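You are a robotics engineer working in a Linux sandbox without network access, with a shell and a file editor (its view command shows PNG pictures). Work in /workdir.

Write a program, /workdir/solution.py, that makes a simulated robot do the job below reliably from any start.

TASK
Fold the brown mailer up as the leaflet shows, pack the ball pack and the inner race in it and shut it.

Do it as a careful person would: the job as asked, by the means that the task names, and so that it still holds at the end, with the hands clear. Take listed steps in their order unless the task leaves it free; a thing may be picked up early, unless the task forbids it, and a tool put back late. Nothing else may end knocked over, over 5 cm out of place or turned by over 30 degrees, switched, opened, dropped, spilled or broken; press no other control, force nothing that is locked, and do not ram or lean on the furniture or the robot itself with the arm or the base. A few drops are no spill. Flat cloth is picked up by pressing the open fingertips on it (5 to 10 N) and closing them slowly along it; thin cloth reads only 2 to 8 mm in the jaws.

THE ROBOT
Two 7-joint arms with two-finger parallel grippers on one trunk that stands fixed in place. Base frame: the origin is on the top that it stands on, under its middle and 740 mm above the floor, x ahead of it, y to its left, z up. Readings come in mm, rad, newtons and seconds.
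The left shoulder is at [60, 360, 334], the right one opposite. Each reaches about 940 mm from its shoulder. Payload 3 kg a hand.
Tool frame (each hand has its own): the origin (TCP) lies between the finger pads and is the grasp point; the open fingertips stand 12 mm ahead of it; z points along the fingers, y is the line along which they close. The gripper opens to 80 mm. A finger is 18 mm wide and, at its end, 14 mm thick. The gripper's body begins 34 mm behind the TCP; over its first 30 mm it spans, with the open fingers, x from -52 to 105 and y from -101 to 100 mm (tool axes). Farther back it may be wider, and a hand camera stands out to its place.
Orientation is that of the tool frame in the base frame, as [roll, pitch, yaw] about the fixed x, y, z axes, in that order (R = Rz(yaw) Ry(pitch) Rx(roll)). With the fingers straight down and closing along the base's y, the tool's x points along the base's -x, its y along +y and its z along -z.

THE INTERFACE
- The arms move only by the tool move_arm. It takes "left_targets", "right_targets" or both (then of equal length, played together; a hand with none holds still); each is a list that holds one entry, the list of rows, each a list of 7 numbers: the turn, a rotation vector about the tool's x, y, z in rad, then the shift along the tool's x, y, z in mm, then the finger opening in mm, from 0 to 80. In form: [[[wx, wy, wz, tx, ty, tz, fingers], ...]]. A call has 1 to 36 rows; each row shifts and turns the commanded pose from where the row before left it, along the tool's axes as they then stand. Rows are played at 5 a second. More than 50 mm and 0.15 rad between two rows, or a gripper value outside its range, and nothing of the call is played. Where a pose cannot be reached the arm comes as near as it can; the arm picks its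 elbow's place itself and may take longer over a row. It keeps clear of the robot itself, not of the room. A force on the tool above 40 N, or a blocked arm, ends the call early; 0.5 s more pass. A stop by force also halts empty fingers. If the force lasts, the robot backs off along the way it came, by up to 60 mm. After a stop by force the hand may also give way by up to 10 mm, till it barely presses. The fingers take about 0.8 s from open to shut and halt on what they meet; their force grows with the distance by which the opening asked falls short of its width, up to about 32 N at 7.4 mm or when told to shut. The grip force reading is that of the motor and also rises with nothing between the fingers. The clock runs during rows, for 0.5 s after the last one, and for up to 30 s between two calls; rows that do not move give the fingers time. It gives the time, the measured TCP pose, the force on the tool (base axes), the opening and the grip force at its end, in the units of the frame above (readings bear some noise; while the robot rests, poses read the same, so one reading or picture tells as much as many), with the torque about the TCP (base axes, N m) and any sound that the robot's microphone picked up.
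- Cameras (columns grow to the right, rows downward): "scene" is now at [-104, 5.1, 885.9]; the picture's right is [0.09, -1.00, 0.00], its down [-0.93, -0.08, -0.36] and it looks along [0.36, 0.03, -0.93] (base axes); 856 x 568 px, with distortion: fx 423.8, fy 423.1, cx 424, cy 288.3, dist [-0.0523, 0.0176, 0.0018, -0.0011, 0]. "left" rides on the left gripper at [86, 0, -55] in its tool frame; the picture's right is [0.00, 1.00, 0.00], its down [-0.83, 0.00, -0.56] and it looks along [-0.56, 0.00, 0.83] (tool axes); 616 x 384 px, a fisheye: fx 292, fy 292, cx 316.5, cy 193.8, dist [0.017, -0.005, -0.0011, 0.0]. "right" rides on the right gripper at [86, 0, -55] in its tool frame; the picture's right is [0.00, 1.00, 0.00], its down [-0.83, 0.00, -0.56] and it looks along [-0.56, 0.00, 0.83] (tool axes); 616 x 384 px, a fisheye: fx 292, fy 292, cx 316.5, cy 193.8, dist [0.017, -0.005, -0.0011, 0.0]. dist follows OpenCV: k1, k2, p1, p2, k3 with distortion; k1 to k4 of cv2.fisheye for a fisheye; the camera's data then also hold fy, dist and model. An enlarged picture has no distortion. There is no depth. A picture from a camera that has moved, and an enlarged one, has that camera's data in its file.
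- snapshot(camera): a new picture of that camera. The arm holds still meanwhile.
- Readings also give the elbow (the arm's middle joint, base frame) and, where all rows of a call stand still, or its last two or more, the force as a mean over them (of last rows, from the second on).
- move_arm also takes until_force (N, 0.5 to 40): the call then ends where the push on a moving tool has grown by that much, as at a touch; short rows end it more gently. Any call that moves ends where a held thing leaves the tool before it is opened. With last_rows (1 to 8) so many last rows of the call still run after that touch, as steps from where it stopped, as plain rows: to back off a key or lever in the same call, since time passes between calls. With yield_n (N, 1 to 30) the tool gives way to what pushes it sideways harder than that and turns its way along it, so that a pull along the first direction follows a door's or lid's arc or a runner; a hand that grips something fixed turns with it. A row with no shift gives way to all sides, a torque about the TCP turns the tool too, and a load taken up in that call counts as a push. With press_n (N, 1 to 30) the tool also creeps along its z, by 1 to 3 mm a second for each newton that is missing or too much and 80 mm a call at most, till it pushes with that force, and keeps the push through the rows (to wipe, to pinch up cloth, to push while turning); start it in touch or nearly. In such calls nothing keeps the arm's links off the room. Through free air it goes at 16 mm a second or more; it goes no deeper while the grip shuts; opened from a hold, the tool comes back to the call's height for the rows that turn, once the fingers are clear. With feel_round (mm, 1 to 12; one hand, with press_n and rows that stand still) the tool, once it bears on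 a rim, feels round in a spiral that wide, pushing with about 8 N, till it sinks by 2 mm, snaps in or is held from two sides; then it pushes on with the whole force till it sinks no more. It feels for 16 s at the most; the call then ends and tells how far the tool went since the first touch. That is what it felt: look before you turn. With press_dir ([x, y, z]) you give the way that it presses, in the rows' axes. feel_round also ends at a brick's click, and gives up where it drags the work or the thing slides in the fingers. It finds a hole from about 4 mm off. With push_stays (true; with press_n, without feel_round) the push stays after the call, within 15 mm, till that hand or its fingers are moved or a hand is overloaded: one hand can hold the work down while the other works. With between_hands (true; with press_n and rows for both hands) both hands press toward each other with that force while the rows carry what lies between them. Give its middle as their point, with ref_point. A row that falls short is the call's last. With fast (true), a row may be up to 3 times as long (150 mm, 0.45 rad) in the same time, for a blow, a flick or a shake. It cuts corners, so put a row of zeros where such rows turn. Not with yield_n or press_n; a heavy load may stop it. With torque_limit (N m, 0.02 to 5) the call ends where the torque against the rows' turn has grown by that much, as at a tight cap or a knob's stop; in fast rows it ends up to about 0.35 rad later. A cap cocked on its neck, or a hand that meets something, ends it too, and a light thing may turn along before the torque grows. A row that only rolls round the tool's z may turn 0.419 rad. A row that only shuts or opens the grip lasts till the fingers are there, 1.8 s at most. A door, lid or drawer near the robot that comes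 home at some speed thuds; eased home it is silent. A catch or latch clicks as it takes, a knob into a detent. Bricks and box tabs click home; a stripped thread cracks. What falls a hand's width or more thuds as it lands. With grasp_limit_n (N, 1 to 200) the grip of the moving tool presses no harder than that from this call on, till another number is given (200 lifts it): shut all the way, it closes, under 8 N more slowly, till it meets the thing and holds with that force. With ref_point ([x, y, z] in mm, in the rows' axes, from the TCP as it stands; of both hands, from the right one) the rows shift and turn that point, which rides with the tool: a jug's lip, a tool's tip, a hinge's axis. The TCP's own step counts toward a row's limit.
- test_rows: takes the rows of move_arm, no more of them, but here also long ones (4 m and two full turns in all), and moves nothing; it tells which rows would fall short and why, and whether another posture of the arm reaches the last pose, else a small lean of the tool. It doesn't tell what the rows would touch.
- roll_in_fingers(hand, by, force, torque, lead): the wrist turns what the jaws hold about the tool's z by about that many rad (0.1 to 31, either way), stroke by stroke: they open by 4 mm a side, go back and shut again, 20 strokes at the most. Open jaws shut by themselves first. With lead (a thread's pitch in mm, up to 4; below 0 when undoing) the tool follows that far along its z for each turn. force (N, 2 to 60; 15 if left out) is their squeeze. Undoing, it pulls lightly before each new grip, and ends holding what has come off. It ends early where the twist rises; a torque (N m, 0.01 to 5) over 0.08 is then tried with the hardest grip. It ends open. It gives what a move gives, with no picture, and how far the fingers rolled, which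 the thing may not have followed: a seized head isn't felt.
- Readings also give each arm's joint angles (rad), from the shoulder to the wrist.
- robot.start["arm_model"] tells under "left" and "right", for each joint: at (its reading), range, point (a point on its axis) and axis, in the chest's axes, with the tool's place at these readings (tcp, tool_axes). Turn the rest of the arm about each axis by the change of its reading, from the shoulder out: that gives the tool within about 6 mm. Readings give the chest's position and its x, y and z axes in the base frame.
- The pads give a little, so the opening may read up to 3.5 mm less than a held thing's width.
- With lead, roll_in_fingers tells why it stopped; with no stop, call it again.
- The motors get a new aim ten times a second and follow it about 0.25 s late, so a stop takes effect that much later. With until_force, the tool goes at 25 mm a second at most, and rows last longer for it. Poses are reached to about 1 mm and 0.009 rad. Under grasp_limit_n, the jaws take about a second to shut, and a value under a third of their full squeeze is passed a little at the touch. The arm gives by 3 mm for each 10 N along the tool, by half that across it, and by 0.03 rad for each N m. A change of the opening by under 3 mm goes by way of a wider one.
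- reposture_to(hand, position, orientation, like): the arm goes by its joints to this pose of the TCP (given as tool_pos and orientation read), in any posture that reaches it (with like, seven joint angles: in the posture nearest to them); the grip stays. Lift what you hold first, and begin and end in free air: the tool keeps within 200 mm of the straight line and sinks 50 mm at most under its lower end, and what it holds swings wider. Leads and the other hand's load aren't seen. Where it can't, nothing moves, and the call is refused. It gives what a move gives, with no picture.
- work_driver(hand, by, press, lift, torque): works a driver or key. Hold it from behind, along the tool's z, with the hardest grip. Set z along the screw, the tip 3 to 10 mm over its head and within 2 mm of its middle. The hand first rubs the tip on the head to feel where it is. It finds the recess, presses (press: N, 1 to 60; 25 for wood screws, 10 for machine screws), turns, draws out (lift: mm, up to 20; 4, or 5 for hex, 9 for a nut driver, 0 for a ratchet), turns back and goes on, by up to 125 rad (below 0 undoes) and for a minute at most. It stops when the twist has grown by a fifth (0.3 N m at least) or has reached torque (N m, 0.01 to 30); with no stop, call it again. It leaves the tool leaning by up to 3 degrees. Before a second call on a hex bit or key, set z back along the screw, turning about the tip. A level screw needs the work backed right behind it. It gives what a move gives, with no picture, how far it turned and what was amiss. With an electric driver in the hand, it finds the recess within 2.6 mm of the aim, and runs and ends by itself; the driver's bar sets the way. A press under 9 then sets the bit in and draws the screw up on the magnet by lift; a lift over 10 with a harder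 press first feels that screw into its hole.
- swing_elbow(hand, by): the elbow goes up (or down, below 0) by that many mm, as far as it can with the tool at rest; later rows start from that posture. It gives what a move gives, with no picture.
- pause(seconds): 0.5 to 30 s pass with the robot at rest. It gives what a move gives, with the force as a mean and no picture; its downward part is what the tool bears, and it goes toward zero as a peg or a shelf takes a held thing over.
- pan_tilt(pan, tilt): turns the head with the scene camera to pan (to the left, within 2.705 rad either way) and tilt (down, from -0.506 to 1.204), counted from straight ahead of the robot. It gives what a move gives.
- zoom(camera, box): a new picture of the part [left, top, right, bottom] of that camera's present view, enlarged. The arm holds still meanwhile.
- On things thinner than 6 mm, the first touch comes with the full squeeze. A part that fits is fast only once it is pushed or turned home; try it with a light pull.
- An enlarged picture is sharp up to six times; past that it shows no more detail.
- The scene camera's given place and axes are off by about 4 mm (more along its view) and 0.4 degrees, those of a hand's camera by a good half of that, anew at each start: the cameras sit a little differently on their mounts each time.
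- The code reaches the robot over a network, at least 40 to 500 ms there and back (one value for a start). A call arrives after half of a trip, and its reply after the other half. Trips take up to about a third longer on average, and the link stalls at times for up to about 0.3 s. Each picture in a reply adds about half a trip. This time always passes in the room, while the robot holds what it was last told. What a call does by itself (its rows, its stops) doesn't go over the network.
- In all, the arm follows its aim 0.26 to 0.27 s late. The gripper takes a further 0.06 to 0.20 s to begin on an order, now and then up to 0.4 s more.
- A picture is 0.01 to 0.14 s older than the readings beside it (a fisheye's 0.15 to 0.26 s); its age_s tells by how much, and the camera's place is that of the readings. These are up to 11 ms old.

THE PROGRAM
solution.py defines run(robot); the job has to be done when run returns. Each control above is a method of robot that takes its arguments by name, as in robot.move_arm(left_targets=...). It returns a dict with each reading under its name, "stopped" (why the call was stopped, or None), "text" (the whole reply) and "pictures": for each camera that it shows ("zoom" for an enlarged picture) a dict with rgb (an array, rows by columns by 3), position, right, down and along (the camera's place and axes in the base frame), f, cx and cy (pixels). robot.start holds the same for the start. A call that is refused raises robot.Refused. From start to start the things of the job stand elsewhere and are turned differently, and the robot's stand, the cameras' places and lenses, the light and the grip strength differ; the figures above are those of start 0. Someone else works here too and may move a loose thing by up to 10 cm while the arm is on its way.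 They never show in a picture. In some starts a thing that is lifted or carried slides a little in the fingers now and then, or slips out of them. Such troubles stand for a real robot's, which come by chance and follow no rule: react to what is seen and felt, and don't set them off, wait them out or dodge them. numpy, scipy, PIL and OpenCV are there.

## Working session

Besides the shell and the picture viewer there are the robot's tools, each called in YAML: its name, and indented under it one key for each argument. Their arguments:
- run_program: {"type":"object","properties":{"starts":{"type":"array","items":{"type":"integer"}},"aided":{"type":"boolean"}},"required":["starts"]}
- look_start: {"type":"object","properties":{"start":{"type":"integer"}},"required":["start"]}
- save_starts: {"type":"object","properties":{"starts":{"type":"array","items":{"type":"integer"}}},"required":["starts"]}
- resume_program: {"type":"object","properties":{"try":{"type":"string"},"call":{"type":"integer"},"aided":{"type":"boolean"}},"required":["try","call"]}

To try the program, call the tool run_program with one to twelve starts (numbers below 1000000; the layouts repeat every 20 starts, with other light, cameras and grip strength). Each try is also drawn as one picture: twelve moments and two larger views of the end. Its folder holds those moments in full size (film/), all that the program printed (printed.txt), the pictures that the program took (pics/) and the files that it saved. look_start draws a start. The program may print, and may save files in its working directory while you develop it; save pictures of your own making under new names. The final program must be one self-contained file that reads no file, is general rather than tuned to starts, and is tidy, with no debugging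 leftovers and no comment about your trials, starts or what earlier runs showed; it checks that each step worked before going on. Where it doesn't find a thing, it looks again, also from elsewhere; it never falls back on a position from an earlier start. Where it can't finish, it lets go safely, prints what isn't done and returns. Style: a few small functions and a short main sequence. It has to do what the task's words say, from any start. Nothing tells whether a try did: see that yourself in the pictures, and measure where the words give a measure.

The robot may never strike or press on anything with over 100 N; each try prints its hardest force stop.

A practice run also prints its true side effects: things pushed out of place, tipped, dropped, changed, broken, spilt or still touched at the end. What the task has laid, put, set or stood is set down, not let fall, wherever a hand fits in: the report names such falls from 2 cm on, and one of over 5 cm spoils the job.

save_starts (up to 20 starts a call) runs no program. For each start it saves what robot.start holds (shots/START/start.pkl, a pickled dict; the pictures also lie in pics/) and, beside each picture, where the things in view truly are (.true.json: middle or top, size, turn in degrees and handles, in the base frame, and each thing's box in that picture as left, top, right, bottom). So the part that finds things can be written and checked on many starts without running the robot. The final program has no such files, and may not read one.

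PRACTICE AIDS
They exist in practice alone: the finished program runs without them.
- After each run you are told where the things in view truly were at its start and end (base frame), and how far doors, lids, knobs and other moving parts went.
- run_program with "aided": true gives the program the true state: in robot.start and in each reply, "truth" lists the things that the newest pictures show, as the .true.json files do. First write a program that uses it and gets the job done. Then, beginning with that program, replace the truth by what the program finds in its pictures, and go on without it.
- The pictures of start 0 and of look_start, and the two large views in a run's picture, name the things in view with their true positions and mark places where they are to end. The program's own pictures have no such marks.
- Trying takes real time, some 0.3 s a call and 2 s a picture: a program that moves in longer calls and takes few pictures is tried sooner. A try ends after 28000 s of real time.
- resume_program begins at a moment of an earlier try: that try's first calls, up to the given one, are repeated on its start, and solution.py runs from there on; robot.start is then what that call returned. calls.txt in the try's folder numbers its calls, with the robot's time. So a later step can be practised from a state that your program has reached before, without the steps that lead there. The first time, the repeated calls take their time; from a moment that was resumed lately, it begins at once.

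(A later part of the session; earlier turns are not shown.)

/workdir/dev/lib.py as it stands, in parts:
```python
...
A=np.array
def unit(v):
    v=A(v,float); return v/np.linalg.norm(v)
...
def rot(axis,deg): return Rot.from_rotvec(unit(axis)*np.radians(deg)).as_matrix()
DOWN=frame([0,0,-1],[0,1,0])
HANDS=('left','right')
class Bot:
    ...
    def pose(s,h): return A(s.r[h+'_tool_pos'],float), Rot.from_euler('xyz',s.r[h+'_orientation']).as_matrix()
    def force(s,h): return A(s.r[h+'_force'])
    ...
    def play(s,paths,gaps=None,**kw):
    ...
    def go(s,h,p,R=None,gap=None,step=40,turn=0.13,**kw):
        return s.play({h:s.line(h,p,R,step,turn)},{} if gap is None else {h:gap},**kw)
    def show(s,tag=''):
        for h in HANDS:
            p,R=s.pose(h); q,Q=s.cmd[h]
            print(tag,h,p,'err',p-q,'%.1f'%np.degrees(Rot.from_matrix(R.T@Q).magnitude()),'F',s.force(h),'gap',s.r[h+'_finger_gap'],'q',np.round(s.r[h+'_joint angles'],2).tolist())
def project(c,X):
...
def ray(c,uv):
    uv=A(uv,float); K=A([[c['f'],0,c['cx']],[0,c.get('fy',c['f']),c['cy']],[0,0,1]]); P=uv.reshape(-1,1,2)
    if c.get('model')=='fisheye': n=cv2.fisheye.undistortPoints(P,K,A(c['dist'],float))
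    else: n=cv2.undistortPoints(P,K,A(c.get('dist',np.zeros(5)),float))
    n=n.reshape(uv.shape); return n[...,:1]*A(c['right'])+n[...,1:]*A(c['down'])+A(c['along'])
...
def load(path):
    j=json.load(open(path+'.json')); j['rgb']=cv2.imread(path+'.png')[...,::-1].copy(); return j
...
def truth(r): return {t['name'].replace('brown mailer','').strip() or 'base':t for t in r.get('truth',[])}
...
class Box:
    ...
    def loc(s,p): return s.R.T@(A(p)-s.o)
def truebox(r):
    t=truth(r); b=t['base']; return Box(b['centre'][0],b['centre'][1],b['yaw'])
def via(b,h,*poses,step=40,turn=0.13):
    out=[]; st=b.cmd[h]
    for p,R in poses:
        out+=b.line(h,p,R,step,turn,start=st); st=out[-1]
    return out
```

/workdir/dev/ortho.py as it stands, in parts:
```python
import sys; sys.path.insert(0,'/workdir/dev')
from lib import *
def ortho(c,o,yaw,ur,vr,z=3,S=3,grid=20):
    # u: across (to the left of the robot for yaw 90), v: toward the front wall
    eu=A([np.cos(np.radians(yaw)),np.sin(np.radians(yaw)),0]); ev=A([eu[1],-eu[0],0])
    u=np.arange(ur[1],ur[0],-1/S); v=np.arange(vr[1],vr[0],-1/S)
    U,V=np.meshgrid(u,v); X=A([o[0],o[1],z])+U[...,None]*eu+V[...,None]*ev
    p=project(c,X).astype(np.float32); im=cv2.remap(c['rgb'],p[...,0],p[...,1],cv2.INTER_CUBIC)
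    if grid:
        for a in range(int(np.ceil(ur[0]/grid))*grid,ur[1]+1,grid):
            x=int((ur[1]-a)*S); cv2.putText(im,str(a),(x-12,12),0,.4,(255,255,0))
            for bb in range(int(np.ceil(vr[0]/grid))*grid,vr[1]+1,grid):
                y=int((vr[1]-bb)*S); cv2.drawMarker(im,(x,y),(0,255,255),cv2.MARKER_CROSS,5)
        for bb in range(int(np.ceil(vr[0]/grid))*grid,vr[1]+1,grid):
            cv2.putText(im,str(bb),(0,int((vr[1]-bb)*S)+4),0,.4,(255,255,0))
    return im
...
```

```bash
cd /workdir; cat >> dev/lib.py <<'EOF'
PIV={'front wall':(56.5,0),'back wall':(-56.5,0),'right outer wall':(0,93),'left outer wall':(0,-93)}
FLAT={'front wall':(56.5,0),'back wall':(-56.5,0),'right outer wall':(0,93),'left outer wall':(0,-93),'right wall top':(0,158),'left wall top':(0,-158),'right inner wall':(0,165),'left inner wall':(0,-165),'right front ear':(89.5,89.5),'left front ear':(89.5,-89.5),'right back ear':(-89.5,89.5),'left back ear':(-89.5,-89.5),'lid':(-121.5,0)}
def fitbox(r,table=FLAT):
    T=truth(r); a=[(0,0)]+[table[n] for n in T if n in table]; q=[T['base']['centre'][:2]]+[T[n]['pivot'][:2] for n in T if n in table]
    a=A(a,float)@[1,1j]; q=A(q,float)@[1,1j]
    w=np.exp(1j*np.angle(((q-q.mean())*np.conj(a-a.mean())).sum())) if len(a)>2 else np.exp(1j*np.radians(T['base']['yaw']-90))
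    o=q.mean()-w*a.mean()
    return Box(o.real,o.imag,90+np.degrees(np.angle(w)))
EOF
cat > solution.py <<'EOF'
import sys; sys.path.insert(0,'/workdir/dev')
from lib import *
Z=[0,0,1]; Y=[0,1,0]; X=[1,0,0]
def hold(b,B,x,y,RL,f=15):
    b.go('left',B.P(x,y,14),step=0.7,until_force=3)
    b.play({'left':[b.cmd['left']]*6},press_n=f,push_stays=True,press_dir=(b.cmd['left'][1].T@A([0,0,-1.])).tolist())
def run(robot):
    b=Bot(robot); B=truebox(b.r)
    def rep(tag): print(tag,B.loc(b.pose('right')[0]),b.force('right'),'fw',truth(b.r)['front wall']['now'],truth(b.r)['base']['centre'],truth(b.r)['base']['yaw'])
    RL=B.R@rot(Y,-10)@DOWN
    if B.o[0]>270:
        R=B.R@rot(Y,45)@DOWN
        b.play({'left':via(b,'left',(B.P(-40,60,100),RL),(B.P(-40,60,20),RL)),'right':via(b,'right',(B.P(170,-70,120),R),(B.P(160,-70,-5),R))},{'left':0,'right':0})
        b.r=robot.snapshot(camera='right')|{k:v for k,v in b.r.items() if k!='truth'}; B=fitbox(b.r); print(B.o)
        hold(b,B,-40,60,RL)
        b.go('right',B.P(132,-70,-3),step=8); rep('under')
        def at(a,r=50): t=np.radians(a); return B.P(56.5+r*np.cos(t)+13*np.sin(t),-70,1.5+r*np.sin(t)-13*np.cos(t))
        b.go('right',B.P(126,-70,16),step=4); rep('lift')
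        last=30
        for a in (45,90,120,150):
            b.play({'right':[(at(k),R) for k in np.arange(last,a+1,7.5)]}); b.r=robot.pause(seconds=0.6); rep(a)
            last=30 if a<=90 else 45
            b.play({'right':[(at(k),R) for k in np.arange(a,last-1,-15)]+[(at(last,60),R),(B.P(135,-70,25),R)]}); rep('  back')
            b.go('right',at(last))
        b.go('right',B.P(135,-70,25)); b.r=robot.pause(seconds=5); rep('later')
        robot.snapshot(camera='right')
    else:
        R=B.R@rot(Z,180)@DOWN
        b.play({'left':via(b,'left',(B.P(-40,-28,100),RL),(B.P(-40,-28,20),RL)),'right':via(b,'right',([520,-150,200],rot(Z,90)@DOWN),(B.P(200,-28,80),R))},{'left':0,'right':0})
        b.r=robot.snapshot(camera='scene')|{k:v for k,v in b.r.items() if k!='truth'}; B=fitbox(b.r); print(B.o)
        hold(b,B,-40,-28,RL)
        for name,R,off in (('xside',R,8.5),('back',B.R@rot(Z,90)@DOWN,14.5)):
            b.go('right',B.P(128+off,-28,50),R); b.go('right',B.P(126+off,-28,16),step=10); b.go('right',B.P(126+off,-28,12.4),step=0.7); rep(name)
            d=(R.T@B.R@A([-1,0,0.])).tolist()
            b.play({'right':[b.cmd['right']]*12},press_n=2,press_dir=d); rep('press')
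            last=0
            for a in (4,10,20):
                p=b.cmd['right'][0]; t=np.radians(np.linspace(last,a,5)); last=a
                P=[(p+B.R@A([66*(np.cos(k)-np.cos(t[0])),0,66*(np.sin(k)-np.sin(t[0]))]),R) for k in t[1:]]
                b.play({'right':P},press_n=2,press_dir=d); rep(a)
            b.go('right',B.P(150,-28,50)); rep('off')
EOF
```

```text
(no output)
```

run_program:
  starts: [14,10]
  aided: true

```text
start 14: the program ran to its end; ended at 48 s after 25 calls; force stops 1, the hardest at 40 N; side effects: parcel is still touched; picture: runs/014_start14/film.png
truly, at the start (base frame, mm): brown mailer middle [283.0, 30.0, 2.0], turned 103.0 degrees; ball pack middle [303.0, 345.0, 10.0], turned -136.0 degrees; brown mailer inside top [279.0, 30.0, 3.0], turned 103.0 degrees; inner race middle [331.0, -247.0, 10.0], turned -95.0 degrees; brown mailer right front ear middle [342.0, 162.0, 2.0], turned to -0.0 degrees (shut 90.0, open 0.0); brown mailer left front ear middle [394.0, -61.0, 2.0], turned to -0.0 degrees (shut 90.0, open 0.0); brown mailer right inner wall middle [238.0, 222.0, 2.0], turned to 0.0 degrees (shut 90.0, open 0.0)
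truly, at the end (base frame, mm): brown mailer middle [271.0, 26.0, 2.0], turned 98.0 degrees; ball pack middle [303.0, 345.0, 10.0], turned -136.0 degrees; brown mailer inside top [267.0, 25.0, 3.0], turned 98.0 degrees; inner race middle [331.0, -247.0, 10.0], turned -95.0 degrees; brown mailer right outer wall middle [254.0, 151.0, 2.0], turned to 0.0 degrees (shut 90.0, open 0.0); brown mailer right back ear middle [169.0, 128.0, 2.0], turned to 0.1 degrees (shut 90.0, open 0.0); brown mailer back wall middle [183.0, 14.0, 2.0], turned to 0.0 degrees (shut 90.0, open 0.0); brown mailer front wall middle [359.0, 38.0, 2.0], turned to -0.0 degrees (shut 90.0, open 0.0); brown mailer left front ear middle [373.0, -76.0, 2.0], turned to 0.3 degrees (shut 90.0, open 0.0); brown mailer right wall top middle [249.0, 186.0, 2.0], turned to -0.0 degrees (shut 90.0, open 0.0); brown mailer right front ear middle [343.0, 152.0, 2.0], turned to 0.0 degrees (shut 90.0, open 0.0); brown mailer right inner wall middle [245.0, 221.0, 2.0], turned to -0.0 degrees (shut 90.0, open 0.0); brown mailer right lid wing middle [82.0, 107.0, 2.0], turned to 0.1 degrees (shut 90.0, open 0.0); brown mailer lid middle [96.0, 2.0, 2.0], turned to -0.0 degrees (shut 90.0, open 0.0); brown mailer left outer wall middle [288.0, -99.0, 2.0], turned to 0.0 degrees (shut 90.0, open 0.0); brown mailer left back ear middle [200.0, -100.0, 2.0], turned to 0.0 degrees (shut 90.0, open 0.0)
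truly, parts that move: brown mailer right front ear turns from 90 (shut) to 0 (open) degrees: -0 at the start, -0 to -0 on the way, 0 at the end; brown mailer left front ear turns from 90 (shut) to 0 (open) degrees: -0 at the start, -0 to 0.3 on the way, 0.3 at the end; brown mailer right inner wall turns from 90 (shut) to 0 (open) degrees: 0 at the start, 0 to 0 on the way, -0 at the end; brown mailer right back ear turns from 90 (shut) to 0 (open) degrees: 0 at the start, 0 to 0.1 on the way, 0.1 at the end; brown mailer back wall turns from 90 (shut) to 0 (open) degrees: -0 at the start, -0 to 8 on the way, 0 at the end; brown mailer right outer wall turns from 90 (shut) to 0 (open) degrees: -0 at the start, -0 to 1.4 on the way, 0 at the end; brown mailer front wall turns from 90 (shut) to 0 (open) degrees: 0 at the start, -0.3 to 12.3 on the way, -0 at the end; brown mailer right wall top turns from 90 (shut) to 0 (open) degrees: 0 at the start, 0 to 0 on the way, -0 at the end
[282.8  30.4   0. ]
STOPPED stopped in row 7 (left hand): the force on the tool changed by as much as was asked; the c
under [132.1 -70.   -2.1] [-1.4  0.  -0.1] fw -0.0 [283.0, 30.0, 2.0] 103.0
lift [127.6 -71.2  16.4] [ 4.7  0.  -0.6] fw 5.5 [281.0, 29.0, 6.0] 102.0
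45 [104.5 -72.9  28.7] [ 8.8 -2.8  0.1] fw 12.3 [274.0, 23.0, 9.0] 98.0
STOPPED stopped in row 4 (left hand): the force on the tool passed its limit at 40 N (the readings
  back [129.8 -70.3  24.8] [-0.7 -0.5  0.5] fw 0.2 [277.0, 25.0, 2.0] 99.0
90 [ 70.3 -70.2  50.5] [-0.4  0.5  0.8] fw -0.2 [272.0, 26.0, 2.0] 98.0
  back [134.8 -70.6  24.1] [ 0.  -0.5 -1.1] fw -0.3 [274.0, 26.0, 2.0] 98.0
120 [ 43.1 -69.9  50.3] [ 0.1 -0.6  0.2] fw -0.1 [271.0, 26.0, 2.0] 98.0
  back [135.5 -69.6  24. ] [-0.5  0.6  0.4] fw -0.1 [271.0, 26.0, 2.0] 98.0
150 [ 20.1 -70.1  36.5] [0.2 0.3 0.5] fw -0.1 [271.0, 26.0, 2.0] 98.0
  back [136.5 -69.5  25.1] [ 0.2 -0.2  0.7] fw -0.1 [271.0, 26.0, 2.0] 98.0
later [136.6 -69.5  24.1] [-0.3  0.2 -0.1] fw -0.0 [271.0, 26.0, 2.0] 98.0

start 10: the program ran to its end; ended at 41 s after 20 calls; force stops 0; side effects: parcel is still touched; picture: runs/014_start10/film.png
truly, at the start (base frame, mm): brown mailer middle [232.0, 9.0, 2.0], turned 88.0 degrees; ball pack middle [139.0, 246.0, 10.0], turned -54.0 degrees; brown mailer inside top [228.0, 9.0, 3.0], turned 88.0 degrees; inner race middle [69.0, -221.0, 10.0], turned -97.0 degrees; brown mailer right front ear middle [323.0, 121.0, 2.0], turned to -0.0 degrees (shut 90.0, open 0.0); brown mailer left front ear middle [316.0, -108.0, 2.0], turned to -0.0 degrees (shut 90.0, open 0.0); brown mailer right inner wall middle [237.0, 206.0, 2.0], turned to 0.0 degrees (shut 90.0, open 0.0); brown mailer right wall top middle [236.0, 171.0, 2.0], turned to 0.0 degrees (shut 90.0, open 0.0); brown mailer right outer wall middle [235.0, 135.0, 2.0], turned to -0.0 degrees (shut 90.0, open 0.0); brown mailer front wall middle [320.0, 6.0, 2.0], turned to 0.0 degrees (shut 90.0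, open 0.0)
truly, at the end (base frame, mm): brown mailer middle [232.0, 8.0, 2.0], turned 88.0 degrees; ball pack middle [139.0, 246.0, 10.0], turned -54.0 degrees; brown mailer inside top [228.0, 9.0, 3.0], turned 88.0 degrees; inner race middle [69.0, -221.0, 10.0], turned -97.0 degrees; brown mailer back wall middle [142.0, 11.0, 2.0], turned to 0.0 degrees (shut 90.0, open 0.0); brown mailer front wall middle [320.0, 6.0, 2.0], turned to 0.9 degrees (shut 90.0, open 0.0); brown mailer left back ear middle [141.0, -104.0, 2.0], turned to 0.0 degrees (shut 90.0, open 0.0); brown mailer left outer wall middle [228.0, -118.0, 2.0], turned to 0.0 degrees (shut 90.0, open 0.0); brown mailer left front ear middle [316.0, -109.0, 2.0], turned to -0.0 degrees (shut 90.0, open 0.0); brown mailer lid middle [55.0, 13.0, 2.0], turned to -0.0 degrees (shut 90.0, open 0.0); brown mailer left wall top middle [227.0, -153.0, 2.0], turned to -0.0 degrees (shut 90.0, open 0.0); brown mailer right back ear middle [147.0, 126.0, 2.0], turned to 0.0 degrees (shut 90.0, open 0.0); brown mailer left lid wing middle [52.0, -93.0, 2.0], turned to 0.0 degrees (shut 90.0, open 0.0); brown mailer right outer wall middle [235.0, 134.0, 2.0], turned to 0.0 degrees (shut 90.0, open 0.0); brown mailer right front ear middle [322.0, 121.0, 2.0], turned to -0.0 degrees (shut 90.0, open 0.0); brown mailer left inner wall middle [226.0, -189.0, 2.0], turned to -0.0 degrees (shut 90.0, open 0.0)
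truly, parts that move: brown mailer right front ear turns from 90 (shut) to 0 (open) degrees: -0 at the start, -0 to -0 on the way, -0 at the end; brown mailer left front ear turns from 90 (shut) to 0 (open) degrees: -0 at the start, -0 to -0 on the way, -0 at the end; brown mailer right inner wall turns from 90 (shut) to 0 (open) degrees: 0 at the start, 0 to 0 on the way, 0 at the end; brown mailer right wall top turns from 90 (shut) to 0 (open) degrees: 0 at the start, 0 to 0 on the way, 0 at the end; brown mailer right outer wall turns from 90 (shut) to 0 (open) degrees: -0 at the start, -0 to -0 on the way, 0 at the end; brown mailer front wall turns from 90 (shut) to 0 (open) degrees: 0 at the start, 0 to 3.1 on the way, 0.9 at the end; brown mailer back wall turns from 90 (shut) to 0 (open) degrees: -0 at the start, -0 to 0.3 on the way, 0 at the end; brown mailer left back ear turns from 90 (shut) to 0 (open) degrees: 0 at the start, 0 to 0 on the way, 0 at the end
[231.7   9.    0. ]
STOPPED stopped in row 9 (left hand): the force on the tool changed by as much as was asked; the c
xside [134.3 -28.2  12.5] [ 1.2 -0.9  0.7] fw 0.0 [232.0, 9.0, 2.0] 88.0
press [130.2 -28.2  12.7] [ 2.3 -0.5 -0.3] fw 0.1 [232.0, 9.0, 2.0] 88.0
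4 [129.2 -28.   17.1] [-0.1  0.4 -0.1] fw 0.3 [232.0, 9.0, 2.0] 88.0
10 [126.  -27.8  23.5] [-0.1  0.8  0.4] fw 0.3 [232.0, 9.0, 2.0] 88.0
20 [120.2 -28.   34.7] [-0.2  0.6 -0.6] fw 0.3 [232.0, 9.0, 2.0] 88.0
off [149.6 -27.5  50.9] [-0.7  0.1 -0.2] fw 0.3 [232.0, 9.0, 2.0] 88.0
back [141.7 -28.8  12.5] [-0.6 -0.3 -0.7] fw 0.3 [232.0, 9.0, 2.0] 88.0
press [134.4 -28.7  13. ] [ 2.7 -0.7 -0.3] fw 0.5 [232.0, 9.0, 2.0] 88.0
4 [134.5 -29.   16.7] [ 0.8  0.3 -1. ] fw 3.1 [232.0, 8.0, 2.0] 88.0
10 [131.8 -28.3  23.8] [-0.4  0.6  0.2] fw 0.9 [232.0, 8.0, 2.0] 88.0
20 [125.5 -28.2  34.6] [-0.1 -0.5  0.4] fw 0.9 [232.0, 8.0, 2.0] 88.0
off [150.  -26.4  49.7] [-0.7 -0.1 -0.3] fw 0.9 [232.0, 8.0, 2.0] 88.0
```

```bash
cd /workdir; for d in $(ls -d runs/* | tail -2); do echo $d; ls -l --time-style=full-iso $d | cut -c30-; done
```

```text
runs/014_start10

368 1970-01-01 00:00:00.000000000 +0000 calls.txt
096 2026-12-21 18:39:48.489461405 +0000 film
366 1970-01-01 00:00:00.000000000 +0000 film.png
096 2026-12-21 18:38:32.896788944 +0000 pics
970 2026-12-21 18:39:25.577460616 +0000 printed.txt
680 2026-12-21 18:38:22.720290093 +0000 solution.py
runs/014_start14

447 1970-01-01 00:00:00.000000000 +0000 calls.txt
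096 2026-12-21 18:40:01.805461864 +0000 film
568 1970-01-01 00:00:00.000000000 +0000 film.png
096 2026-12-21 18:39:38.413871552 +0000 pics
033 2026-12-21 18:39:35.838744053 +0000 printed.txt
680 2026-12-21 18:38:22.423652600 +0000 solution.py
```

```bash
cd /workdir
cat > solution.py <<'EOF'
import sys; sys.path.insert(0,'/workdir/dev')
from lib import *
Z=[0,0,1]; Y=[0,1,0]; X=[1,0,0]
def hold(b,B,x,y,RL,f=15):
    b.go('left',B.P(x,y,14),step=0.7,until_force=3)
    b.play({'left':[b.cmd['left']]*6},press_n=f,push_stays=True,press_dir=(b.cmd['left'][1].T@A([0,0,-1.])).tolist())
def run(robot):
    b=Bot(robot); B=Box(282.8,30.4,103)
    def rep(tag):
        b.r=robot.pause(seconds=0.8); T=truth(b.r)
        print(tag,B.loc(b.pose('right')[0]),B.R.T@b.force('right'),'fw',T['front wall']['now'],'ear',T.get('left front ear',{}).get('now'),T['base']['centre'],T['base']['yaw'])
    RL=B.R@rot(Y,-12)@DOWN
    def at(a,r=54):
        t=np.radians(a); pitch=np.interp(a,[30,90,150],[90,60,25]); R=B.R@rot(Y,pitch)@DOWN
        C=B.P(56.5+r*np.cos(t)+1.5*np.sin(t),-78,1.5+r*np.sin(t)-1.5*np.cos(t))
        return C-R@A([np.interp(a,[100,150],[8,0]),0,12]),R
    b.play({'left':via(b,'left',(B.P(-5,60,100),RL),(B.P(-5,60,20),RL)),'right':via(b,'right',(B.P(190,-78,120),at(0)[1]),(B.P(160,-78,-14),at(0)[1]))},{'left':0,'right':0})
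    b.show()
    hold(b,B,-5,60,RL,20)
    b.go('right',B.P(122.5,-78,-14),step=8); rep('under')
    robot.snapshot(camera='right')
    last=0
    for a in (5,10,20,30,45,60):
        b.play({'right':[at(k) for k in np.linspace(last,a,4)[1:]]}); rep(a); last=a
    for a in (45,30,20,30,60,90,70,50,30,60,90,120,100,80,60,90,120,150,130,110,90,70):
        b.play({'right':[at(k) for k in np.linspace(last,a,2+abs(a-last)//6)[1:]]}); rep(a); last=a
    b.r=robot.pause(seconds=8); rep('later')
    robot.snapshot(camera='right')
EOF
```

```text
(no output)
```

run_program:
  starts: [14]
  aided: true

```text
start 14: the program crashed; ended at 16 s after 7 calls; force stops 0; side effects: none; picture: runs/015_start14/film.png
truly, at the start (base frame, mm): brown mailer middle [283.0, 30.0, 2.0], turned 103.0 degrees; ball pack middle [303.0, 345.0, 10.0], turned -136.0 degrees; brown mailer inside top [279.0, 30.0, 3.0], turned 103.0 degrees; inner race middle [331.0, -247.0, 10.0], turned -95.0 degrees; brown mailer right front ear middle [342.0, 162.0, 2.0], turned to -0.0 degrees (shut 90.0, open 0.0); brown mailer left front ear middle [394.0, -61.0, 2.0], turned to -0.0 degrees (shut 90.0, open 0.0); brown mailer right inner wall middle [238.0, 222.0, 2.0], turned to 0.0 degrees (shut 90.0, open 0.0)
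truly, at the end (base frame, mm): brown mailer middle [275.0, 31.0, 2.0], turned 103.0 degrees; ball pack middle [303.0, 345.0, 10.0], turned -136.0 degrees; brown mailer inside top [271.0, 31.0, 3.0], turned 103.0 degrees; inner race middle [331.0, -247.0, 10.0], turned -95.0 degrees; brown mailer left front ear middle [385.0, -61.0, 2.0], turned to 0.1 degrees (shut 90.0, open 0.0); brown mailer right outer wall middle [247.0, 154.0, 2.0], turned to -0.1 degrees (shut 90.0, open 0.0); brown mailer right front ear middle [335.0, 163.0, 2.0], turned to -0.0 degrees (shut 90.0, open 0.0); brown mailer front wall middle [361.0, 51.0, 2.0], turned to -0.6 degrees (shut 90.0, open 0.0); brown mailer right wall top middle [239.0, 189.0, 2.0], turned to 0.1 degrees (shut 90.0, open 0.0); brown mailer right back ear middle [164.0, 124.0, 2.0], turned to -0.0 degrees (shut 90.0, open 0.0); brown mailer left outer wall middle [302.0, -92.0, 2.0], turned to 0.1 degrees (shut 90.0, open 0.0); brown mailer right inner wall middle [231.0, 224.0, 2.0], turned to 0.1 degrees (shut 90.0, open 0.0); brown mailer back wall middle [188.0, 12.0, 2.0], turned to 0.1 degrees (shut 90.0, open 0.0); brown mailer left wall top middle [310.0, -126.0, 2.0], turned to 0.0 degrees (shut 90.0, open 0.0); brown mailer left inner wall middle [318.0, -161.0, 2.0], turned to 0.0 degrees (shut 90.0, open 0.0); brown mailer right lid wing middle [79.0, 96.0, 2.0], turned to -0.0 degrees (shut 90.0, open 0.0)
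truly, parts that move: brown mailer right front ear turns from 90 (shut) to 0 (open) degrees: -0 at the start, -0 to -0 on the way, -0 at the end; brown mailer left front ear turns from 90 (shut) to 0 (open) degrees: -0 at the start, -0 to 0.1 on the way, 0.1 at the end; brown mailer right inner wall turns from 90 (shut) to 0 (open) degrees: 0 at the start, 0 to 0.1 on the way, 0.1 at the end; brown mailer right outer wall turns from 90 (shut) to 0 (open) degrees: -0 at the start, -0.1 to -0 on the way, -0.1 at the end; brown mailer right wall top turns from 90 (shut) to 0 (open) degrees: 0 at the start, 0 to 0.1 on the way, 0.1 at the end; brown mailer front wall turns from 90 (shut) to 0 (open) degrees: 0 at the start, -0.6 to 0 on the way, -0.6 at the end; brown mailer right back ear turns from 90 (shut) to 0 (open) degrees: 0 at the start, 0 to 0 on the way, -0 at the end; brown mailer back wall turns from 90 (shut) to 0 (open) degrees: -0 at the start, -0 to 0.1 on the way, 0.1 at the end
 left [289.4 110.2 112.1] err [25.  22.5 92.1] 1.6 F [0.  0.5 0. ] gap 0.2 q [0.03, -0.16, 0.85, 2.96, -0.24, 0.2, 1.32]
 right [517.6 -29.7 150.6] err [ 61.4 -20.1 164.6] 16.1 F [ 0.7 -0.1  0.6] gap 0.0 q [0.4, 1.42, 0.29, 0.44, 0.25, 2.51, 0.57]
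under [122.5 -79.1 -14.4] [-0.7  0.6  0.3] fw -0.6 ear 0.1 [275.0, 31.0, 2.0] 103.0
Traceback (most recent call last):
  File "solution.py", line 24, in run
    b.play({'right':[at(k) for k in np.linspace(last,a,4)[1:]]}); rep(a); last=a
    ~~~~~~^^^^^^^^^^^^^^^^^^^^^^^^^^^^^^^^^^^^^^^^^^^^^^^^^^^^^^
  File "/workdir/dev/lib.py", line 46, in play
    s.r=s.robot.move_arm(**args,**kw)
        ~~~~~~~~~~~~~~~~^^^^^^^^^^^^^
Refused: row 1 steps farther than a row can; nothing moved
```

```bash
cd /workdir; cat > dev/kin.py <<'EOF'
import sys; sys.path.insert(0,'/workdir/dev')
from lib import *
DH=[(0,333,0),(0,0,-90),(0,316,90),(82.5,0,90),(-82.5,0,-90),(0,0,90),(88,0,90)]
DH[4]=(-82.5,384,-90)
BASE={'left':A([60,360,1.]),'right':A([60,-360,1.])}
LO=A([-2.862,-1.728,-2.862,0.105,-2.862,-0.576,-3.648]); HI=A([2.862,1.728,2.862,3.037,2.862,3.124,2.077])
def std(h,q):
    s=-1 if h=='left' else 1
    return A([s*q[0],q[1],s*q[2],-q[3],s*q[4],np.pi-q[5],s*q[6]+np.pi/4])
SIGN={h:A([s,1,s,-1,s,-1,s]) for h,s in (('left',-1),('right',1))}
def frames(h,q):
    T=np.eye(4); T[:3,3]=BASE[h]; out=[]
    for (a,d,al),t in zip(DH,std(h,q)):
        ca,sa=np.cos(np.radians(al)),np.sin(np.radians(al)); c,s=np.cos(t),np.sin(t)
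        T=T@A([[c,-s,0,a],[s*ca,c*ca,-sa,-sa*d],[s*sa,c*sa,ca,ca*d],[0,0,0,1]]); out.append(T)
    E=np.eye(4); E[:3,:3]=rot([0,0,1],135); E[2,3]=207
    return out+[T@E]
def fk(h,q): T=frames(h,q)[-1]; return T[:3,3],T[:3,:3]
def jac(h,F):
    p=F[-1][:3,3]; ax=A([T[:3,2] for T in F[:7]])*SIGN[h][:,None]; o=A([T[:3,3] for T in F[:7]])
    return np.vstack([np.cross(ax,p-o).T/300,ax.T])
def ik(h,q,p,R,n=30,rest=None,gain=0.05):
    q=A(q,float); mid=(LO+HI)/2
    for i in range(n):
        F=frames(h,q); e=np.r_[(p-F[-1][:3,3])/300,Rot.from_matrix(R@F[-1][:3,:3].T).as_rotvec()]
        if i>3 and abs(e).max()<2e-4: break
        J=jac(h,F); m=np.minimum(q-LO,HI-q)
        g=np.where(m<0.35,np.sign(mid-q)*(0.35-m)*4,0)+(0 if rest is None else (rest-q)*A([.3,.3,1,.1,.3,.1,0]))
        free=np.ones(7,bool)
        for _ in range(3):
            Jf=J*free; Ji=Jf.T@np.linalg.inv(Jf@Jf.T+1e-4*np.eye(6))
            dq=Ji@e+((np.eye(7)-Ji@Jf)@(g*free)*gain if i<4 else 0); dq*=free
            bad=((q+dq>HI)|(q+dq<LO))&free
            if not bad.any(): break
            free&=~bad
        q=np.clip(q+dq*min(1,0.3/(abs(dq).max()+1e-9)),LO,HI)
    P,Q=fk(h,q); return q,np.linalg.norm(P-p)+300*Rot.from_matrix(R@Q.T).magnitude()
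if __name__=='__main__':
    for i in (0,11):
        d=pickle.load(open(f'/workdir/shots/{i}/start.pkl','rb'))
        for h in HANDS:
            p,R=fk(h,d[h+'_joint angles']); print(p,d[h+'_tool_pos'],np.round(Rot.from_matrix(R).as_euler('xyz'),3).tolist(),d[h+'_orientation'],frames(h,d[h+'_joint angles'])[3][:3,3],d[h+'_elbow'])
    print(fk('right',[0.12,0.06,0.09,2.59,1.66,1.3,0.5]),fk('left',[1.82,0.44,-0.57,2.67,-0.69,0.02,1.96]))
    F=frames('right',[-0.27,0.62,0.04,2.3,1.39,1.92,0.21]); print([T[:3,3] for T in F])
EOF
python3 dev/kin.py; for g in egl osmesa; do MUJOCO_GL=$g timeout 60 python3 -c "
import mujoco
m=mujoco.MjModel.from_xml_string('<mujoco><worldbody><geom size=\"1\"/></worldbody></mujoco>');r=mujoco.Renderer(m,100,100);print('$g ok')" 2>&1 | tail -1; done
```

```text
[577.9 218.1 322.7] [577.3, 217.6, 321.6] [-3.141, 0.003, -3.141] [-3.142, 0.0, 3.142] [132.4 339.5 651.8] [133.0, 339.0, 652.9]
[ 579.5 -178.3  301.9] [579.4, -178.3, 301.3] [3.141, 0.0, 3.141] [3.141, 0.0, 3.141] [ 149.4 -329.8  646.6] [146.8, -328.6, 645.7]
[524.1 277.8 275.5] [523.8, 277.7, 275.0] [-3.141, 0.001, -3.142] [-3.141, 0.0, -3.141] [ 91.  349.7 659. ] [91.3, 350.7, 658.5]
[ 571.  -304.6  260.9] [571.2, -304.4, 261.2] [-3.141, -0.001, 3.142] [-3.142, 0.0, -3.142] [ 138.2 -351.4  651. ] [136.9, -349.5, 649.5]
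(array([449.1, -97.4, 229.8]), array([[ 0. ,  1. , -0. ],
       [ 0.2,  0. ,  1. ],
       [ 1. , -0. , -0.2]])) (array([187.1, -15. ,  17.2]), array([[-1. ,  0. ,  0.3],
       [ 0. ,  1. , -0. ],
       [-0.3, -0. , -1. ]]))
[array([  60., -360.,  334.]), array([  60., -360.,  334.]), array([ 237. , -409. ,  591.2]), array([ 302.5, -423.7,  543.3]), array([ 464.8, -454.5,  187. ]), array([ 464.8, -454.5,  187. ]), array([ 484.8, -426.9,  105.8]), array([ 481.1, -230.6,  171.6])]
AttributeError: 'NoneType' object has no attribute 'eglQueryString'
AttributeError: 'NoneType' object has no attribute 'glGetError'
```

```bash
cd /workdir; cat > /tmp/f.py <<'EOF'
import sys; sys.path.insert(0,'/workdir/dev')
from lib import *
s=load('start0/pics/000_scene'); r=load('start0/pics/000_right')
def yz(c,uv):
    d=ray(c,uv); return A(c['position'])[1:],d[1:]/np.linalg.norm(d[1:])
for uv in [(645,45),(665,45),(718,500),(745,500),(690,500)]: o,d=yz(s,uv); print('scene',uv,[round(o[0]+d[0]*(z-o[1])/d[1]) for z in (0,100,200,300)])
for uv in [(28,60),(52,60),(70,210),(95,210),(215,60)]: o,d=yz(r,uv); print('right',uv,[round(o[0]+d[0]*(z-o[1])/d[1]) for z in (-740,0,100,200,300)])
import glob
for i in range(20):
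    c=load(f'shots/{i}/pics/000_scene'); 
    u=np.arange(900,-300,-2.); v=np.arange(650,-650,-2.); V,U=np.meshgrid(v,u); X=np.stack([U,V,0*U],-1); p=project(c,X).astype(np.float32)
    im=cv2.remap(c['rgb'],p[...,0],p[...,1],cv2.INTER_LINEAR); g=cv2.GaussianBlur(im,(0,0),1).astype(float).mean(-1)
    e=[]
    for y in (300,200,-250,-350):
        col=g[200:300,int((650-y)/2)-8:int((650-y)/2)+8].mean(1); k=np.argmin(np.diff(col)); e.append(900-2*(200+k+.5))
    print(i,e,end='; ')
EOF
python3 /tmp/f.py
```

```text
scene (645, 45) [-554, -491, -428, -365]
scene (665, 45) [-615, -545, -475, -405]
scene (718, 500) [-568, -504, -439, -374]
scene (745, 500) [-622, -551, -480, -409]
scene (690, 500) [-513, -455, -396, -338]
right (28, 60) [-1633, -650, -517, -384, -252]
right (52, 60) [-1429, -584, -470, -355, -241]
right (70, 210) [-1720, -678, -537, -397, -256]
right (95, 210) [-1477, -599, -481, -362, -244]
right (215, 60) [-558, -301, -266, -231, -197]
0 [np.float64(409.0), np.float64(409.0), np.float64(487.0), np.float64(485.0)]; 1 [np.float64(405.0), np.float64(405.0), np.float64(447.0), np.float64(463.0)]; 2 [np.float64(395.0), np.float64(395.0), np.float64(397.0), np.float64(319.0)]; 3 [np.float64(411.0), np.float64(411.0), np.float64(499.0), np.float64(449.0)]; 4 [np.float64(345.0), np.float64(347.0), np.float64(471.0), np.float64(397.0)]; 5 [np.float64(355.0), np.float64(355.0), np.float64(355.0), np.float64(347.0)]; 6 [np.float64(405.0), np.float64(405.0), np.float64(407.0), np.float64(303.0)]; 7 [np.float64(397.0), np.float64(399.0), np.float64(395.0), np.float64(329.0)]; 8 [np.float64(395.0), np.float64(395.0), np.float64(395.0), np.float64(383.0)]; 9 [np.float64(393.0), np.float64(393.0), np.float64(497.0), np.float64(463.0)]; 10 [np.float64(407.0), np.float64(407.0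), np.float64(407.0), np.float64(397.0)]; 11 [np.float64(393.0), np.float64(395.0), np.float64(497.0), np.float64(463.0)]; 12 [np.float64(405.0), np.float64(405.0), np.float64(343.0), np.float64(455.0)]; 13 [np.float64(403.0), np.float64(319.0), np.float64(495.0), np.float64(481.0)]; 14 [np.float64(401.0), np.float64(401.0), np.float64(323.0), np.float64(483.0)]; 15 [np.float64(407.0), np.float64(407.0), np.float64(407.0), np.float64(451.0)]; 16 [np.float64(401.0), np.float64(403.0), np.float64(401.0), np.float64(463.0)]; 17 [np.float64(389.0), np.float64(389.0), np.float64(387.0), np.float64(441.0)]; 18 [np.float64(407.0), np.float64(407.0), np.float64(407.0), np.float64(311.0)]; 19 [np.float64(395.0), np.float64(397.0), np.float64(395.0), np.float64(315.0)]; 
```

```bash
cd /workdir
cat > /tmp/s.py <<'EOF'
import sys; sys.path.insert(0,'/workdir/dev')
from kin import *
Z=[0,0,1];Y=[0,1,0]
def follow(h,q,p,R,n=12):
    p0,R0=fk(h,q); w=Rot.from_matrix(R0.T@R).as_rotvec()
    for k in range(1,n+1): q,e=ik(h,q,p0+(p-p0)*k/n,R0@Rot.from_rotvec(w*k/n).as_matrix())
    return q,e
q0=A([0.251,0.038,0.086,2.103,-0.003,1.0,0.339])
for p in ([420,-50,0],[420,-120,0],[420,60,0]):
  print(p)
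  for az in (0,-20,-40,-60,-80):
    s=''
    for pitch in (45,55,65,75,85,90):
        q,e=follow('right',q0,A(p,float),rot(Z,az)@rot(Y,pitch)@DOWN); s+='  %d:%s(q4 %.1f q6 %.1f)'%(pitch,'ok' if e<1 else '%2.0f'%e,q[3],q[5])
    print(az,s)
EOF
python3 /tmp/s.py
```

```text
[420, -50, 0]
0   45:ok(q4 1.9 q6 1.2)  55:ok(q4 1.8 q6 1.4)  65:ok(q4 1.6 q6 1.6)  75:ok(q4 1.4 q6 1.8)  85:ok(q4 1.2 q6 2.0)  90:ok(q4 1.1 q6 2.1)
-20   45:ok(q4 2.0 q6 1.0)  55:ok(q4 1.9 q6 1.2)  65:ok(q4 1.8 q6 1.4)  75:ok(q4 1.7 q6 1.6)  85:ok(q4 1.5 q6 1.8)  90:ok(q4 1.5 q6 1.8)
-40   45:ok(q4 2.2 q6 0.8)  55:ok(q4 2.1 q6 1.0)  65:ok(q4 2.0 q6 1.2)  75:ok(q4 1.9 q6 1.4)  85:ok(q4 1.8 q6 1.5)  90:ok(q4 1.7 q6 1.6)
-60   45:ok(q4 2.3 q6 0.7)  55:ok(q4 2.2 q6 0.9)  65:ok(q4 2.2 q6 1.0)  75:ok(q4 2.1 q6 1.2)  85:ok(q4 2.0 q6 1.4)  90:ok(q4 2.0 q6 1.4)
-80   45:ok(q4 2.3 q6 0.5)  55:ok(q4 2.3 q6 0.7)  65:ok(q4 2.3 q6 0.9)  75:ok(q4 2.3 q6 1.1)  85:ok(q4 2.2 q6 1.3)  90:ok(q4 2.2 q6 1.4)
[420, -120, 0]
0   45:ok(q4 2.0 q6 1.1)  55:ok(q4 1.9 q6 1.4)  65:ok(q4 1.7 q6 1.6)  75:ok(q4 1.6 q6 1.8)  85:ok(q4 1.4 q6 2.0)  90:ok(q4 1.3 q6 2.1)
-20   45:ok(q4 2.1 q6 1.0)  55:ok(q4 2.0 q6 1.2)  65:ok(q4 1.9 q6 1.4)  75:ok(q4 1.8 q6 1.6)  85:ok(q4 1.6 q6 1.8)  90:ok(q4 1.6 q6 1.9)
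-40   45:ok(q4 2.3 q6 0.9)  55:ok(q4 2.2 q6 1.1)  65:ok(q4 2.1 q6 1.3)  75:ok(q4 2.0 q6 1.4)  85:ok(q4 1.9 q6 1.6)  90:ok(q4 1.8 q6 1.7)
-60   45:ok(q4 2.4 q6 0.7)  55:ok(q4 2.3 q6 0.9)  65:ok(q4 2.2 q6 1.1)  75:ok(q4 2.2 q6 1.3)  85:ok(q4 2.1 q6 1.4)  90:ok(q4 2.0 q6 1.5)
-80   45:ok(q4 2.4 q6 0.6)  55:ok(q4 2.4 q6 0.8)  65:ok(q4 2.4 q6 1.0)  75:ok(q4 2.3 q6 1.2)  85:ok(q4 2.3 q6 1.4)  90:ok(q4 2.2 q6 1.4)
[420, 60, 0]
0   45:ok(q4 1.6 q6 1.2)  55:ok(q4 1.5 q6 1.5)  65:ok(q4 1.3 q6 1.7)  75:ok(q4 1.1 q6 1.9)  85:ok(q4 0.7 q6 2.1)  90:34(q4 0.5 q6 2.3)
-20   45:ok(q4 1.8 q6 1.0)  55:ok(q4 1.7 q6 1.2)  65:ok(q4 1.6 q6 1.4)  75:ok(q4 1.4 q6 1.6)  85:ok(q4 1.3 q6 1.7)  90:ok(q4 1.2 q6 1.8)
-40   45:ok(q4 2.0 q6 0.8)  55:ok(q4 1.9 q6 1.0)  65:ok(q4 1.8 q6 1.1)  75:ok(q4 1.7 q6 1.3)  85:ok(q4 1.6 q6 1.5)  90:ok(q4 1.6 q6 1.5)
-60   45:ok(q4 2.1 q6 0.6)  55:ok(q4 2.1 q6 0.7)  65:ok(q4 2.0 q6 0.9)  75:ok(q4 2.0 q6 1.1)  85:ok(q4 1.9 q6 1.2)  90:ok(q4 1.9 q6 1.3)
-80   45:ok(q4 2.1 q6 0.3)  55:ok(q4 2.1 q6 0.6)  65:ok(q4 2.1 q6 0.8)  75:ok(q4 2.1 q6 1.0)  85:ok(q4 2.1 q6 1.1)  90:ok(q4 2.0 q6 1.2)
```

```bash
cd /workdir; cat >> dev/lib.py <<'EOF'
def tip(R,n,gap=0):
    m=R.T@unit(n); return R@A([8*np.tanh(m[0]*6),(13+gap/2)*np.tanh(m[1]*6),12])
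EOF
python3 - <<'EOF'
s=open('/workdir/solution.py').read()
s=s.replace("pitch=np.interp(a,[30,90,150],[90,60,25]); R=B.R@rot(Y,pitch)@DOWN","pitch=np.interp(a,[30,90,150],[85,60,25]); R=B.R@rot(Z,-40)@rot(Y,pitch)@DOWN")
s=s.replace("return C-R@A([np.interp(a,[100,150],[8,0]),0,12]),R","return C-tip(R,B.R@A([-np.sin(t)-0.2*np.cos(t),0,np.cos(t)])),R")
s=s.replace("-78,1.5+r","-72,1.5+r")
s=s.replace("(B.P(190,-78,120),at(0)[1]),(B.P(160,-78,-14),at(0)[1])","(B.P(170,-110,120),at(0)[1]),(B.P(160,-110,-14),at(0)[1])")
s=s.replace("b.go('right',B.P(122.5,-78,-14),step=8); rep('under')","b.go('right',at(0)[0]+A([2,0,-5]),step=8); rep('under')")
open('/workdir/solution.py','w').write(s)
EOF
```

```text
(no output)
```

run_program:
  starts: [14]
  aided: true

```text
start 14: the program ran to its end; ended at 109 s after 65 calls; force stops 0; side effects: parcel is still touched; picture: runs/016_start14/film.png
truly, at the start (base frame, mm): brown mailer middle [283.0, 30.0, 2.0], turned 103.0 degrees; ball pack middle [303.0, 345.0, 10.0], turned -136.0 degrees; brown mailer inside top [279.0, 30.0, 3.0], turned 103.0 degrees; inner race middle [331.0, -247.0, 10.0], turned -95.0 degrees; brown mailer right front ear middle [342.0, 162.0, 2.0], turned to -0.0 degrees (shut 90.0, open 0.0); brown mailer left front ear middle [394.0, -61.0, 2.0], turned to -0.0 degrees (shut 90.0, open 0.0); brown mailer right inner wall middle [238.0, 222.0, 2.0], turned to 0.0 degrees (shut 90.0, open 0.0)
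truly, at the end (base frame, mm): brown mailer middle [278.0, 28.0, 2.0], turned 100.0 degrees; ball pack middle [303.0, 345.0, 10.0], turned -136.0 degrees; brown mailer inside top [274.0, 27.0, 3.0], turned 100.0 degrees; inner race middle [331.0, -247.0, 10.0], turned -95.0 degrees; brown mailer left front ear middle [361.0, -74.0, 32.0], turned to -1.0 degrees (shut 90.0, open 0.0); brown mailer right outer wall middle [256.0, 152.0, 2.0], turned to 0.1 degrees (shut 90.0, open 0.0); brown mailer front wall middle [341.0, 39.0, 33.0], turned to 76.7 degrees (shut 90.0, open 0.0); brown mailer right front ear middle [321.0, 152.0, 32.0], turned to -1.0 degrees (shut 90.0, open 0.0); brown mailer right back ear middle [172.0, 126.0, 2.0], turned to 1.3 degrees (shut 90.0, open 0.0); brown mailer right wall top middle [250.0, 187.0, 2.0], turned to -0.0 degrees (shut 90.0, open 0.0); brown mailer back wall middle [190.0, 12.0, 2.0], turned to 0.0 degrees (shut 90.0, open 0.0); brown mailer left outer wall middle [300.0, -96.0, 2.0], turned to 0.0 degrees (shut 90.0, open 0.0); brown mailer right inner wall middle [244.0, 222.0, 2.0], turned to -0.0 degrees (shut 90.0, open 0.0); brown mailer left wall top middle [306.0, -132.0, 2.0], turned to -0.0 degrees (shut 90.0, open 0.0); brown mailer left inner wall middle [313.0, -166.0, 2.0], turned to -0.0 degrees (shut 90.0, open 0.0); brown mailer right lid wing middle [86.0, 101.0, 2.0], turned to 1.3 degrees (shut 90.0, open 0.0)
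truly, parts that move: brown mailer right front ear turns from 90 (shut) to 0 (open) degrees: -0 at the start, -7.1 to -0 on the way, -1 at the end; brown mailer left front ear turns from 90 (shut) to 0 (open) degrees: -0 at the start, -7.1 to -0 on the way, -1 at the end; brown mailer right inner wall turns from 90 (shut) to 0 (open) degrees: 0 at the start, 0 to 0 on the way, -0 at the end; brown mailer right outer wall turns from 90 (shut) to 0 (open) degrees: -0 at the start, -0 to 1.9 on the way, 0.1 at the end; brown mailer right back ear turns from 90 (shut) to 0 (open) degrees: 0 at the start, 0 to 1.7 on the way, 1.3 at the end; brown mailer back wall turns from 90 (shut) to 0 (open) degrees: -0 at the start, -0 to 0.1 on the way, 0 at the end; brown mailer right wall top turns from 90 (shut) to 0 (open) degrees: 0 at the start, 0 to 0 on the way, -0 at the end; brown mailer front wall turns from 90 (shut) to 0 (open) degrees: 0 at the start, 0 to 138.4 on the way, 76.7 at the end
y as much as was asked; the c
under [127.8 -74.3 -11.9] [0.2 0.1 0.3] fw 0.0 ear -0.0 [283.0, 30.0, 2.0] 103.0
5 [126.3 -73.2  -2.2] [-0.  -1.8 -1. ] fw 6.5 ear -0.0 [283.0, 30.0, 2.0] 103.0
10 [126.4 -72.2   1.6] [-0.9 -0.9 -4.1] fw 9.8 ear -0.0 [283.0, 30.0, 2.0] 103.0
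20 [126.  -71.5  10.4] [ 0.1 -1.6 -4. ] fw 15.8 ear -0.0 [283.0, 31.0, 3.0] 104.0
30 [122.9 -71.   20. ] [ 1.5 -3.2 -3.6] fw 25.1 ear -0.0 [283.0, 30.0, 4.0] 103.0
45 [114.9 -72.   32.9] [ 2.  -2.5 -4.6] fw 40.0 ear -0.0 [282.0, 30.0, 4.0] 103.0
60 [105.2 -72.5  42.6] [ 3.  -4.  -3.3] fw 55.2 ear -0.0 [282.0, 30.0, 3.0] 103.0
45 [114.9 -70.9  33.6] [ 0.3 -0.9 -1.5] fw 44.3 ear -0.0 [282.0, 30.0, 2.0] 103.0
30 [122.  -71.   19.7] [-0.7  0.1 -0.6] fw 29.7 ear -0.0 [282.0, 30.0, 2.0] 103.0
20 [126.6 -70.5  11.4] [-0.5  0.1 -0.8] fw 27.1 ear -0.0 [282.0, 30.0, 2.0] 103.0
30 [122.9 -70.5  20.9] [-0.9 -0.3 -0.7] fw 30.3 ear -0.0 [282.0, 30.0, 2.0] 103.0
60 [105.5 -71.3  43.7] [ 1.4 -2.2 -3.5] fw 56.9 ear -0.0 [282.0, 29.0, 2.0] 103.0
90 [ 78.1 -71.9  55.8] [ 2.9 -2.5  1.2] fw 86.0 ear -0.0 [281.0, 29.0, 2.0] 102.0
70 [ 95.9 -71.7  49.3] [ 1.2  1.1 -0.8] fw 67.1 ear -0.0 [281.0, 29.0, 2.0] 102.0
50 [111.7 -70.6  37.4] [-0.1  0.6 -0.2] fw 48.0 ear -0.0 [281.0, 29.0, 2.0] 102.0
30 [122.7 -71.   20.2] [-0.9 -0.6 -0.1] fw 44.6 ear -0.0 [281.0, 29.0, 2.0] 102.0
60 [104.3 -71.3  43.3] [-0.3 -0.  -0.5] fw 57.1 ear -0.0 [281.0, 29.0, 2.0] 102.0
90 [ 79.  -72.   54.7] [ 2.6 -0.9 -0.8] fw 84.3 ear -0.0 [281.0, 29.0, 2.0] 102.0
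120 [ 49.8 -70.4  55.6] [ 2.9 -0.6 -0.6] fw 114.1 ear -0.0 [280.0, 28.0, 2.0] 102.0
100 [ 68.4 -72.7  55.4] [ 1.3 -0.7  0.2] fw 94.5 ear -0.0 [280.0, 28.0, 2.0] 102.0
80 [ 86.5 -73.2  53.5] [ 0.5 -0.4 -0.3] fw 75.6 ear -0.0 [280.0, 28.0, 2.0] 101.0
60 [104.5 -72.3  44.2] [-0.7 -0.5 -0.1] fw 60.9 ear -0.0 [280.0, 28.0, 2.0] 101.0
90 [ 78.5 -71.8  55.1] [ 1.4  0.4 -0.3] fw 84.3 ear -0.0 [280.0, 28.0, 2.0] 101.0
120 [ 49.7 -70.3  55.8] [ 2.4 -2.1 -0.1] fw 113.8 ear -0.0 [280.0, 28.0, 2.0] 101.0
150 [ 22.7 -65.2  48.5] [ 8.4 -5.   9.5] fw 138.4 ear -7.1 [278.0, 28.0, 2.0] 100.0
130 [ 37.2 -66.8  54.5] [-0.1  0.2  1.2] fw 123.1 ear -1.0 [278.0, 28.0, 2.0] 100.0
110 [ 58.6 -70.9  56.5] [ 0.2  0.1 -0.9] fw 101.0 ear -1.0 [278.0, 28.0, 2.0] 100.0
90 [ 77.6 -71.9  55. ] [ 0.4 -0.6  0.1] fw 81.2 ear -1.0 [278.0, 28.0, 2.0] 100.0
70 [ 96.  -72.3  49.2] [-1.  -0.7 -0.5] fw 76.7 ear -1.0 [278.0, 28.0, 2.0] 100.0
later [ 96.  -72.3  49.2] [-0.4 -0.6 -0.7] fw 76.7 ear -1.0 [278.0, 28.0, 2.0] 100.0
```

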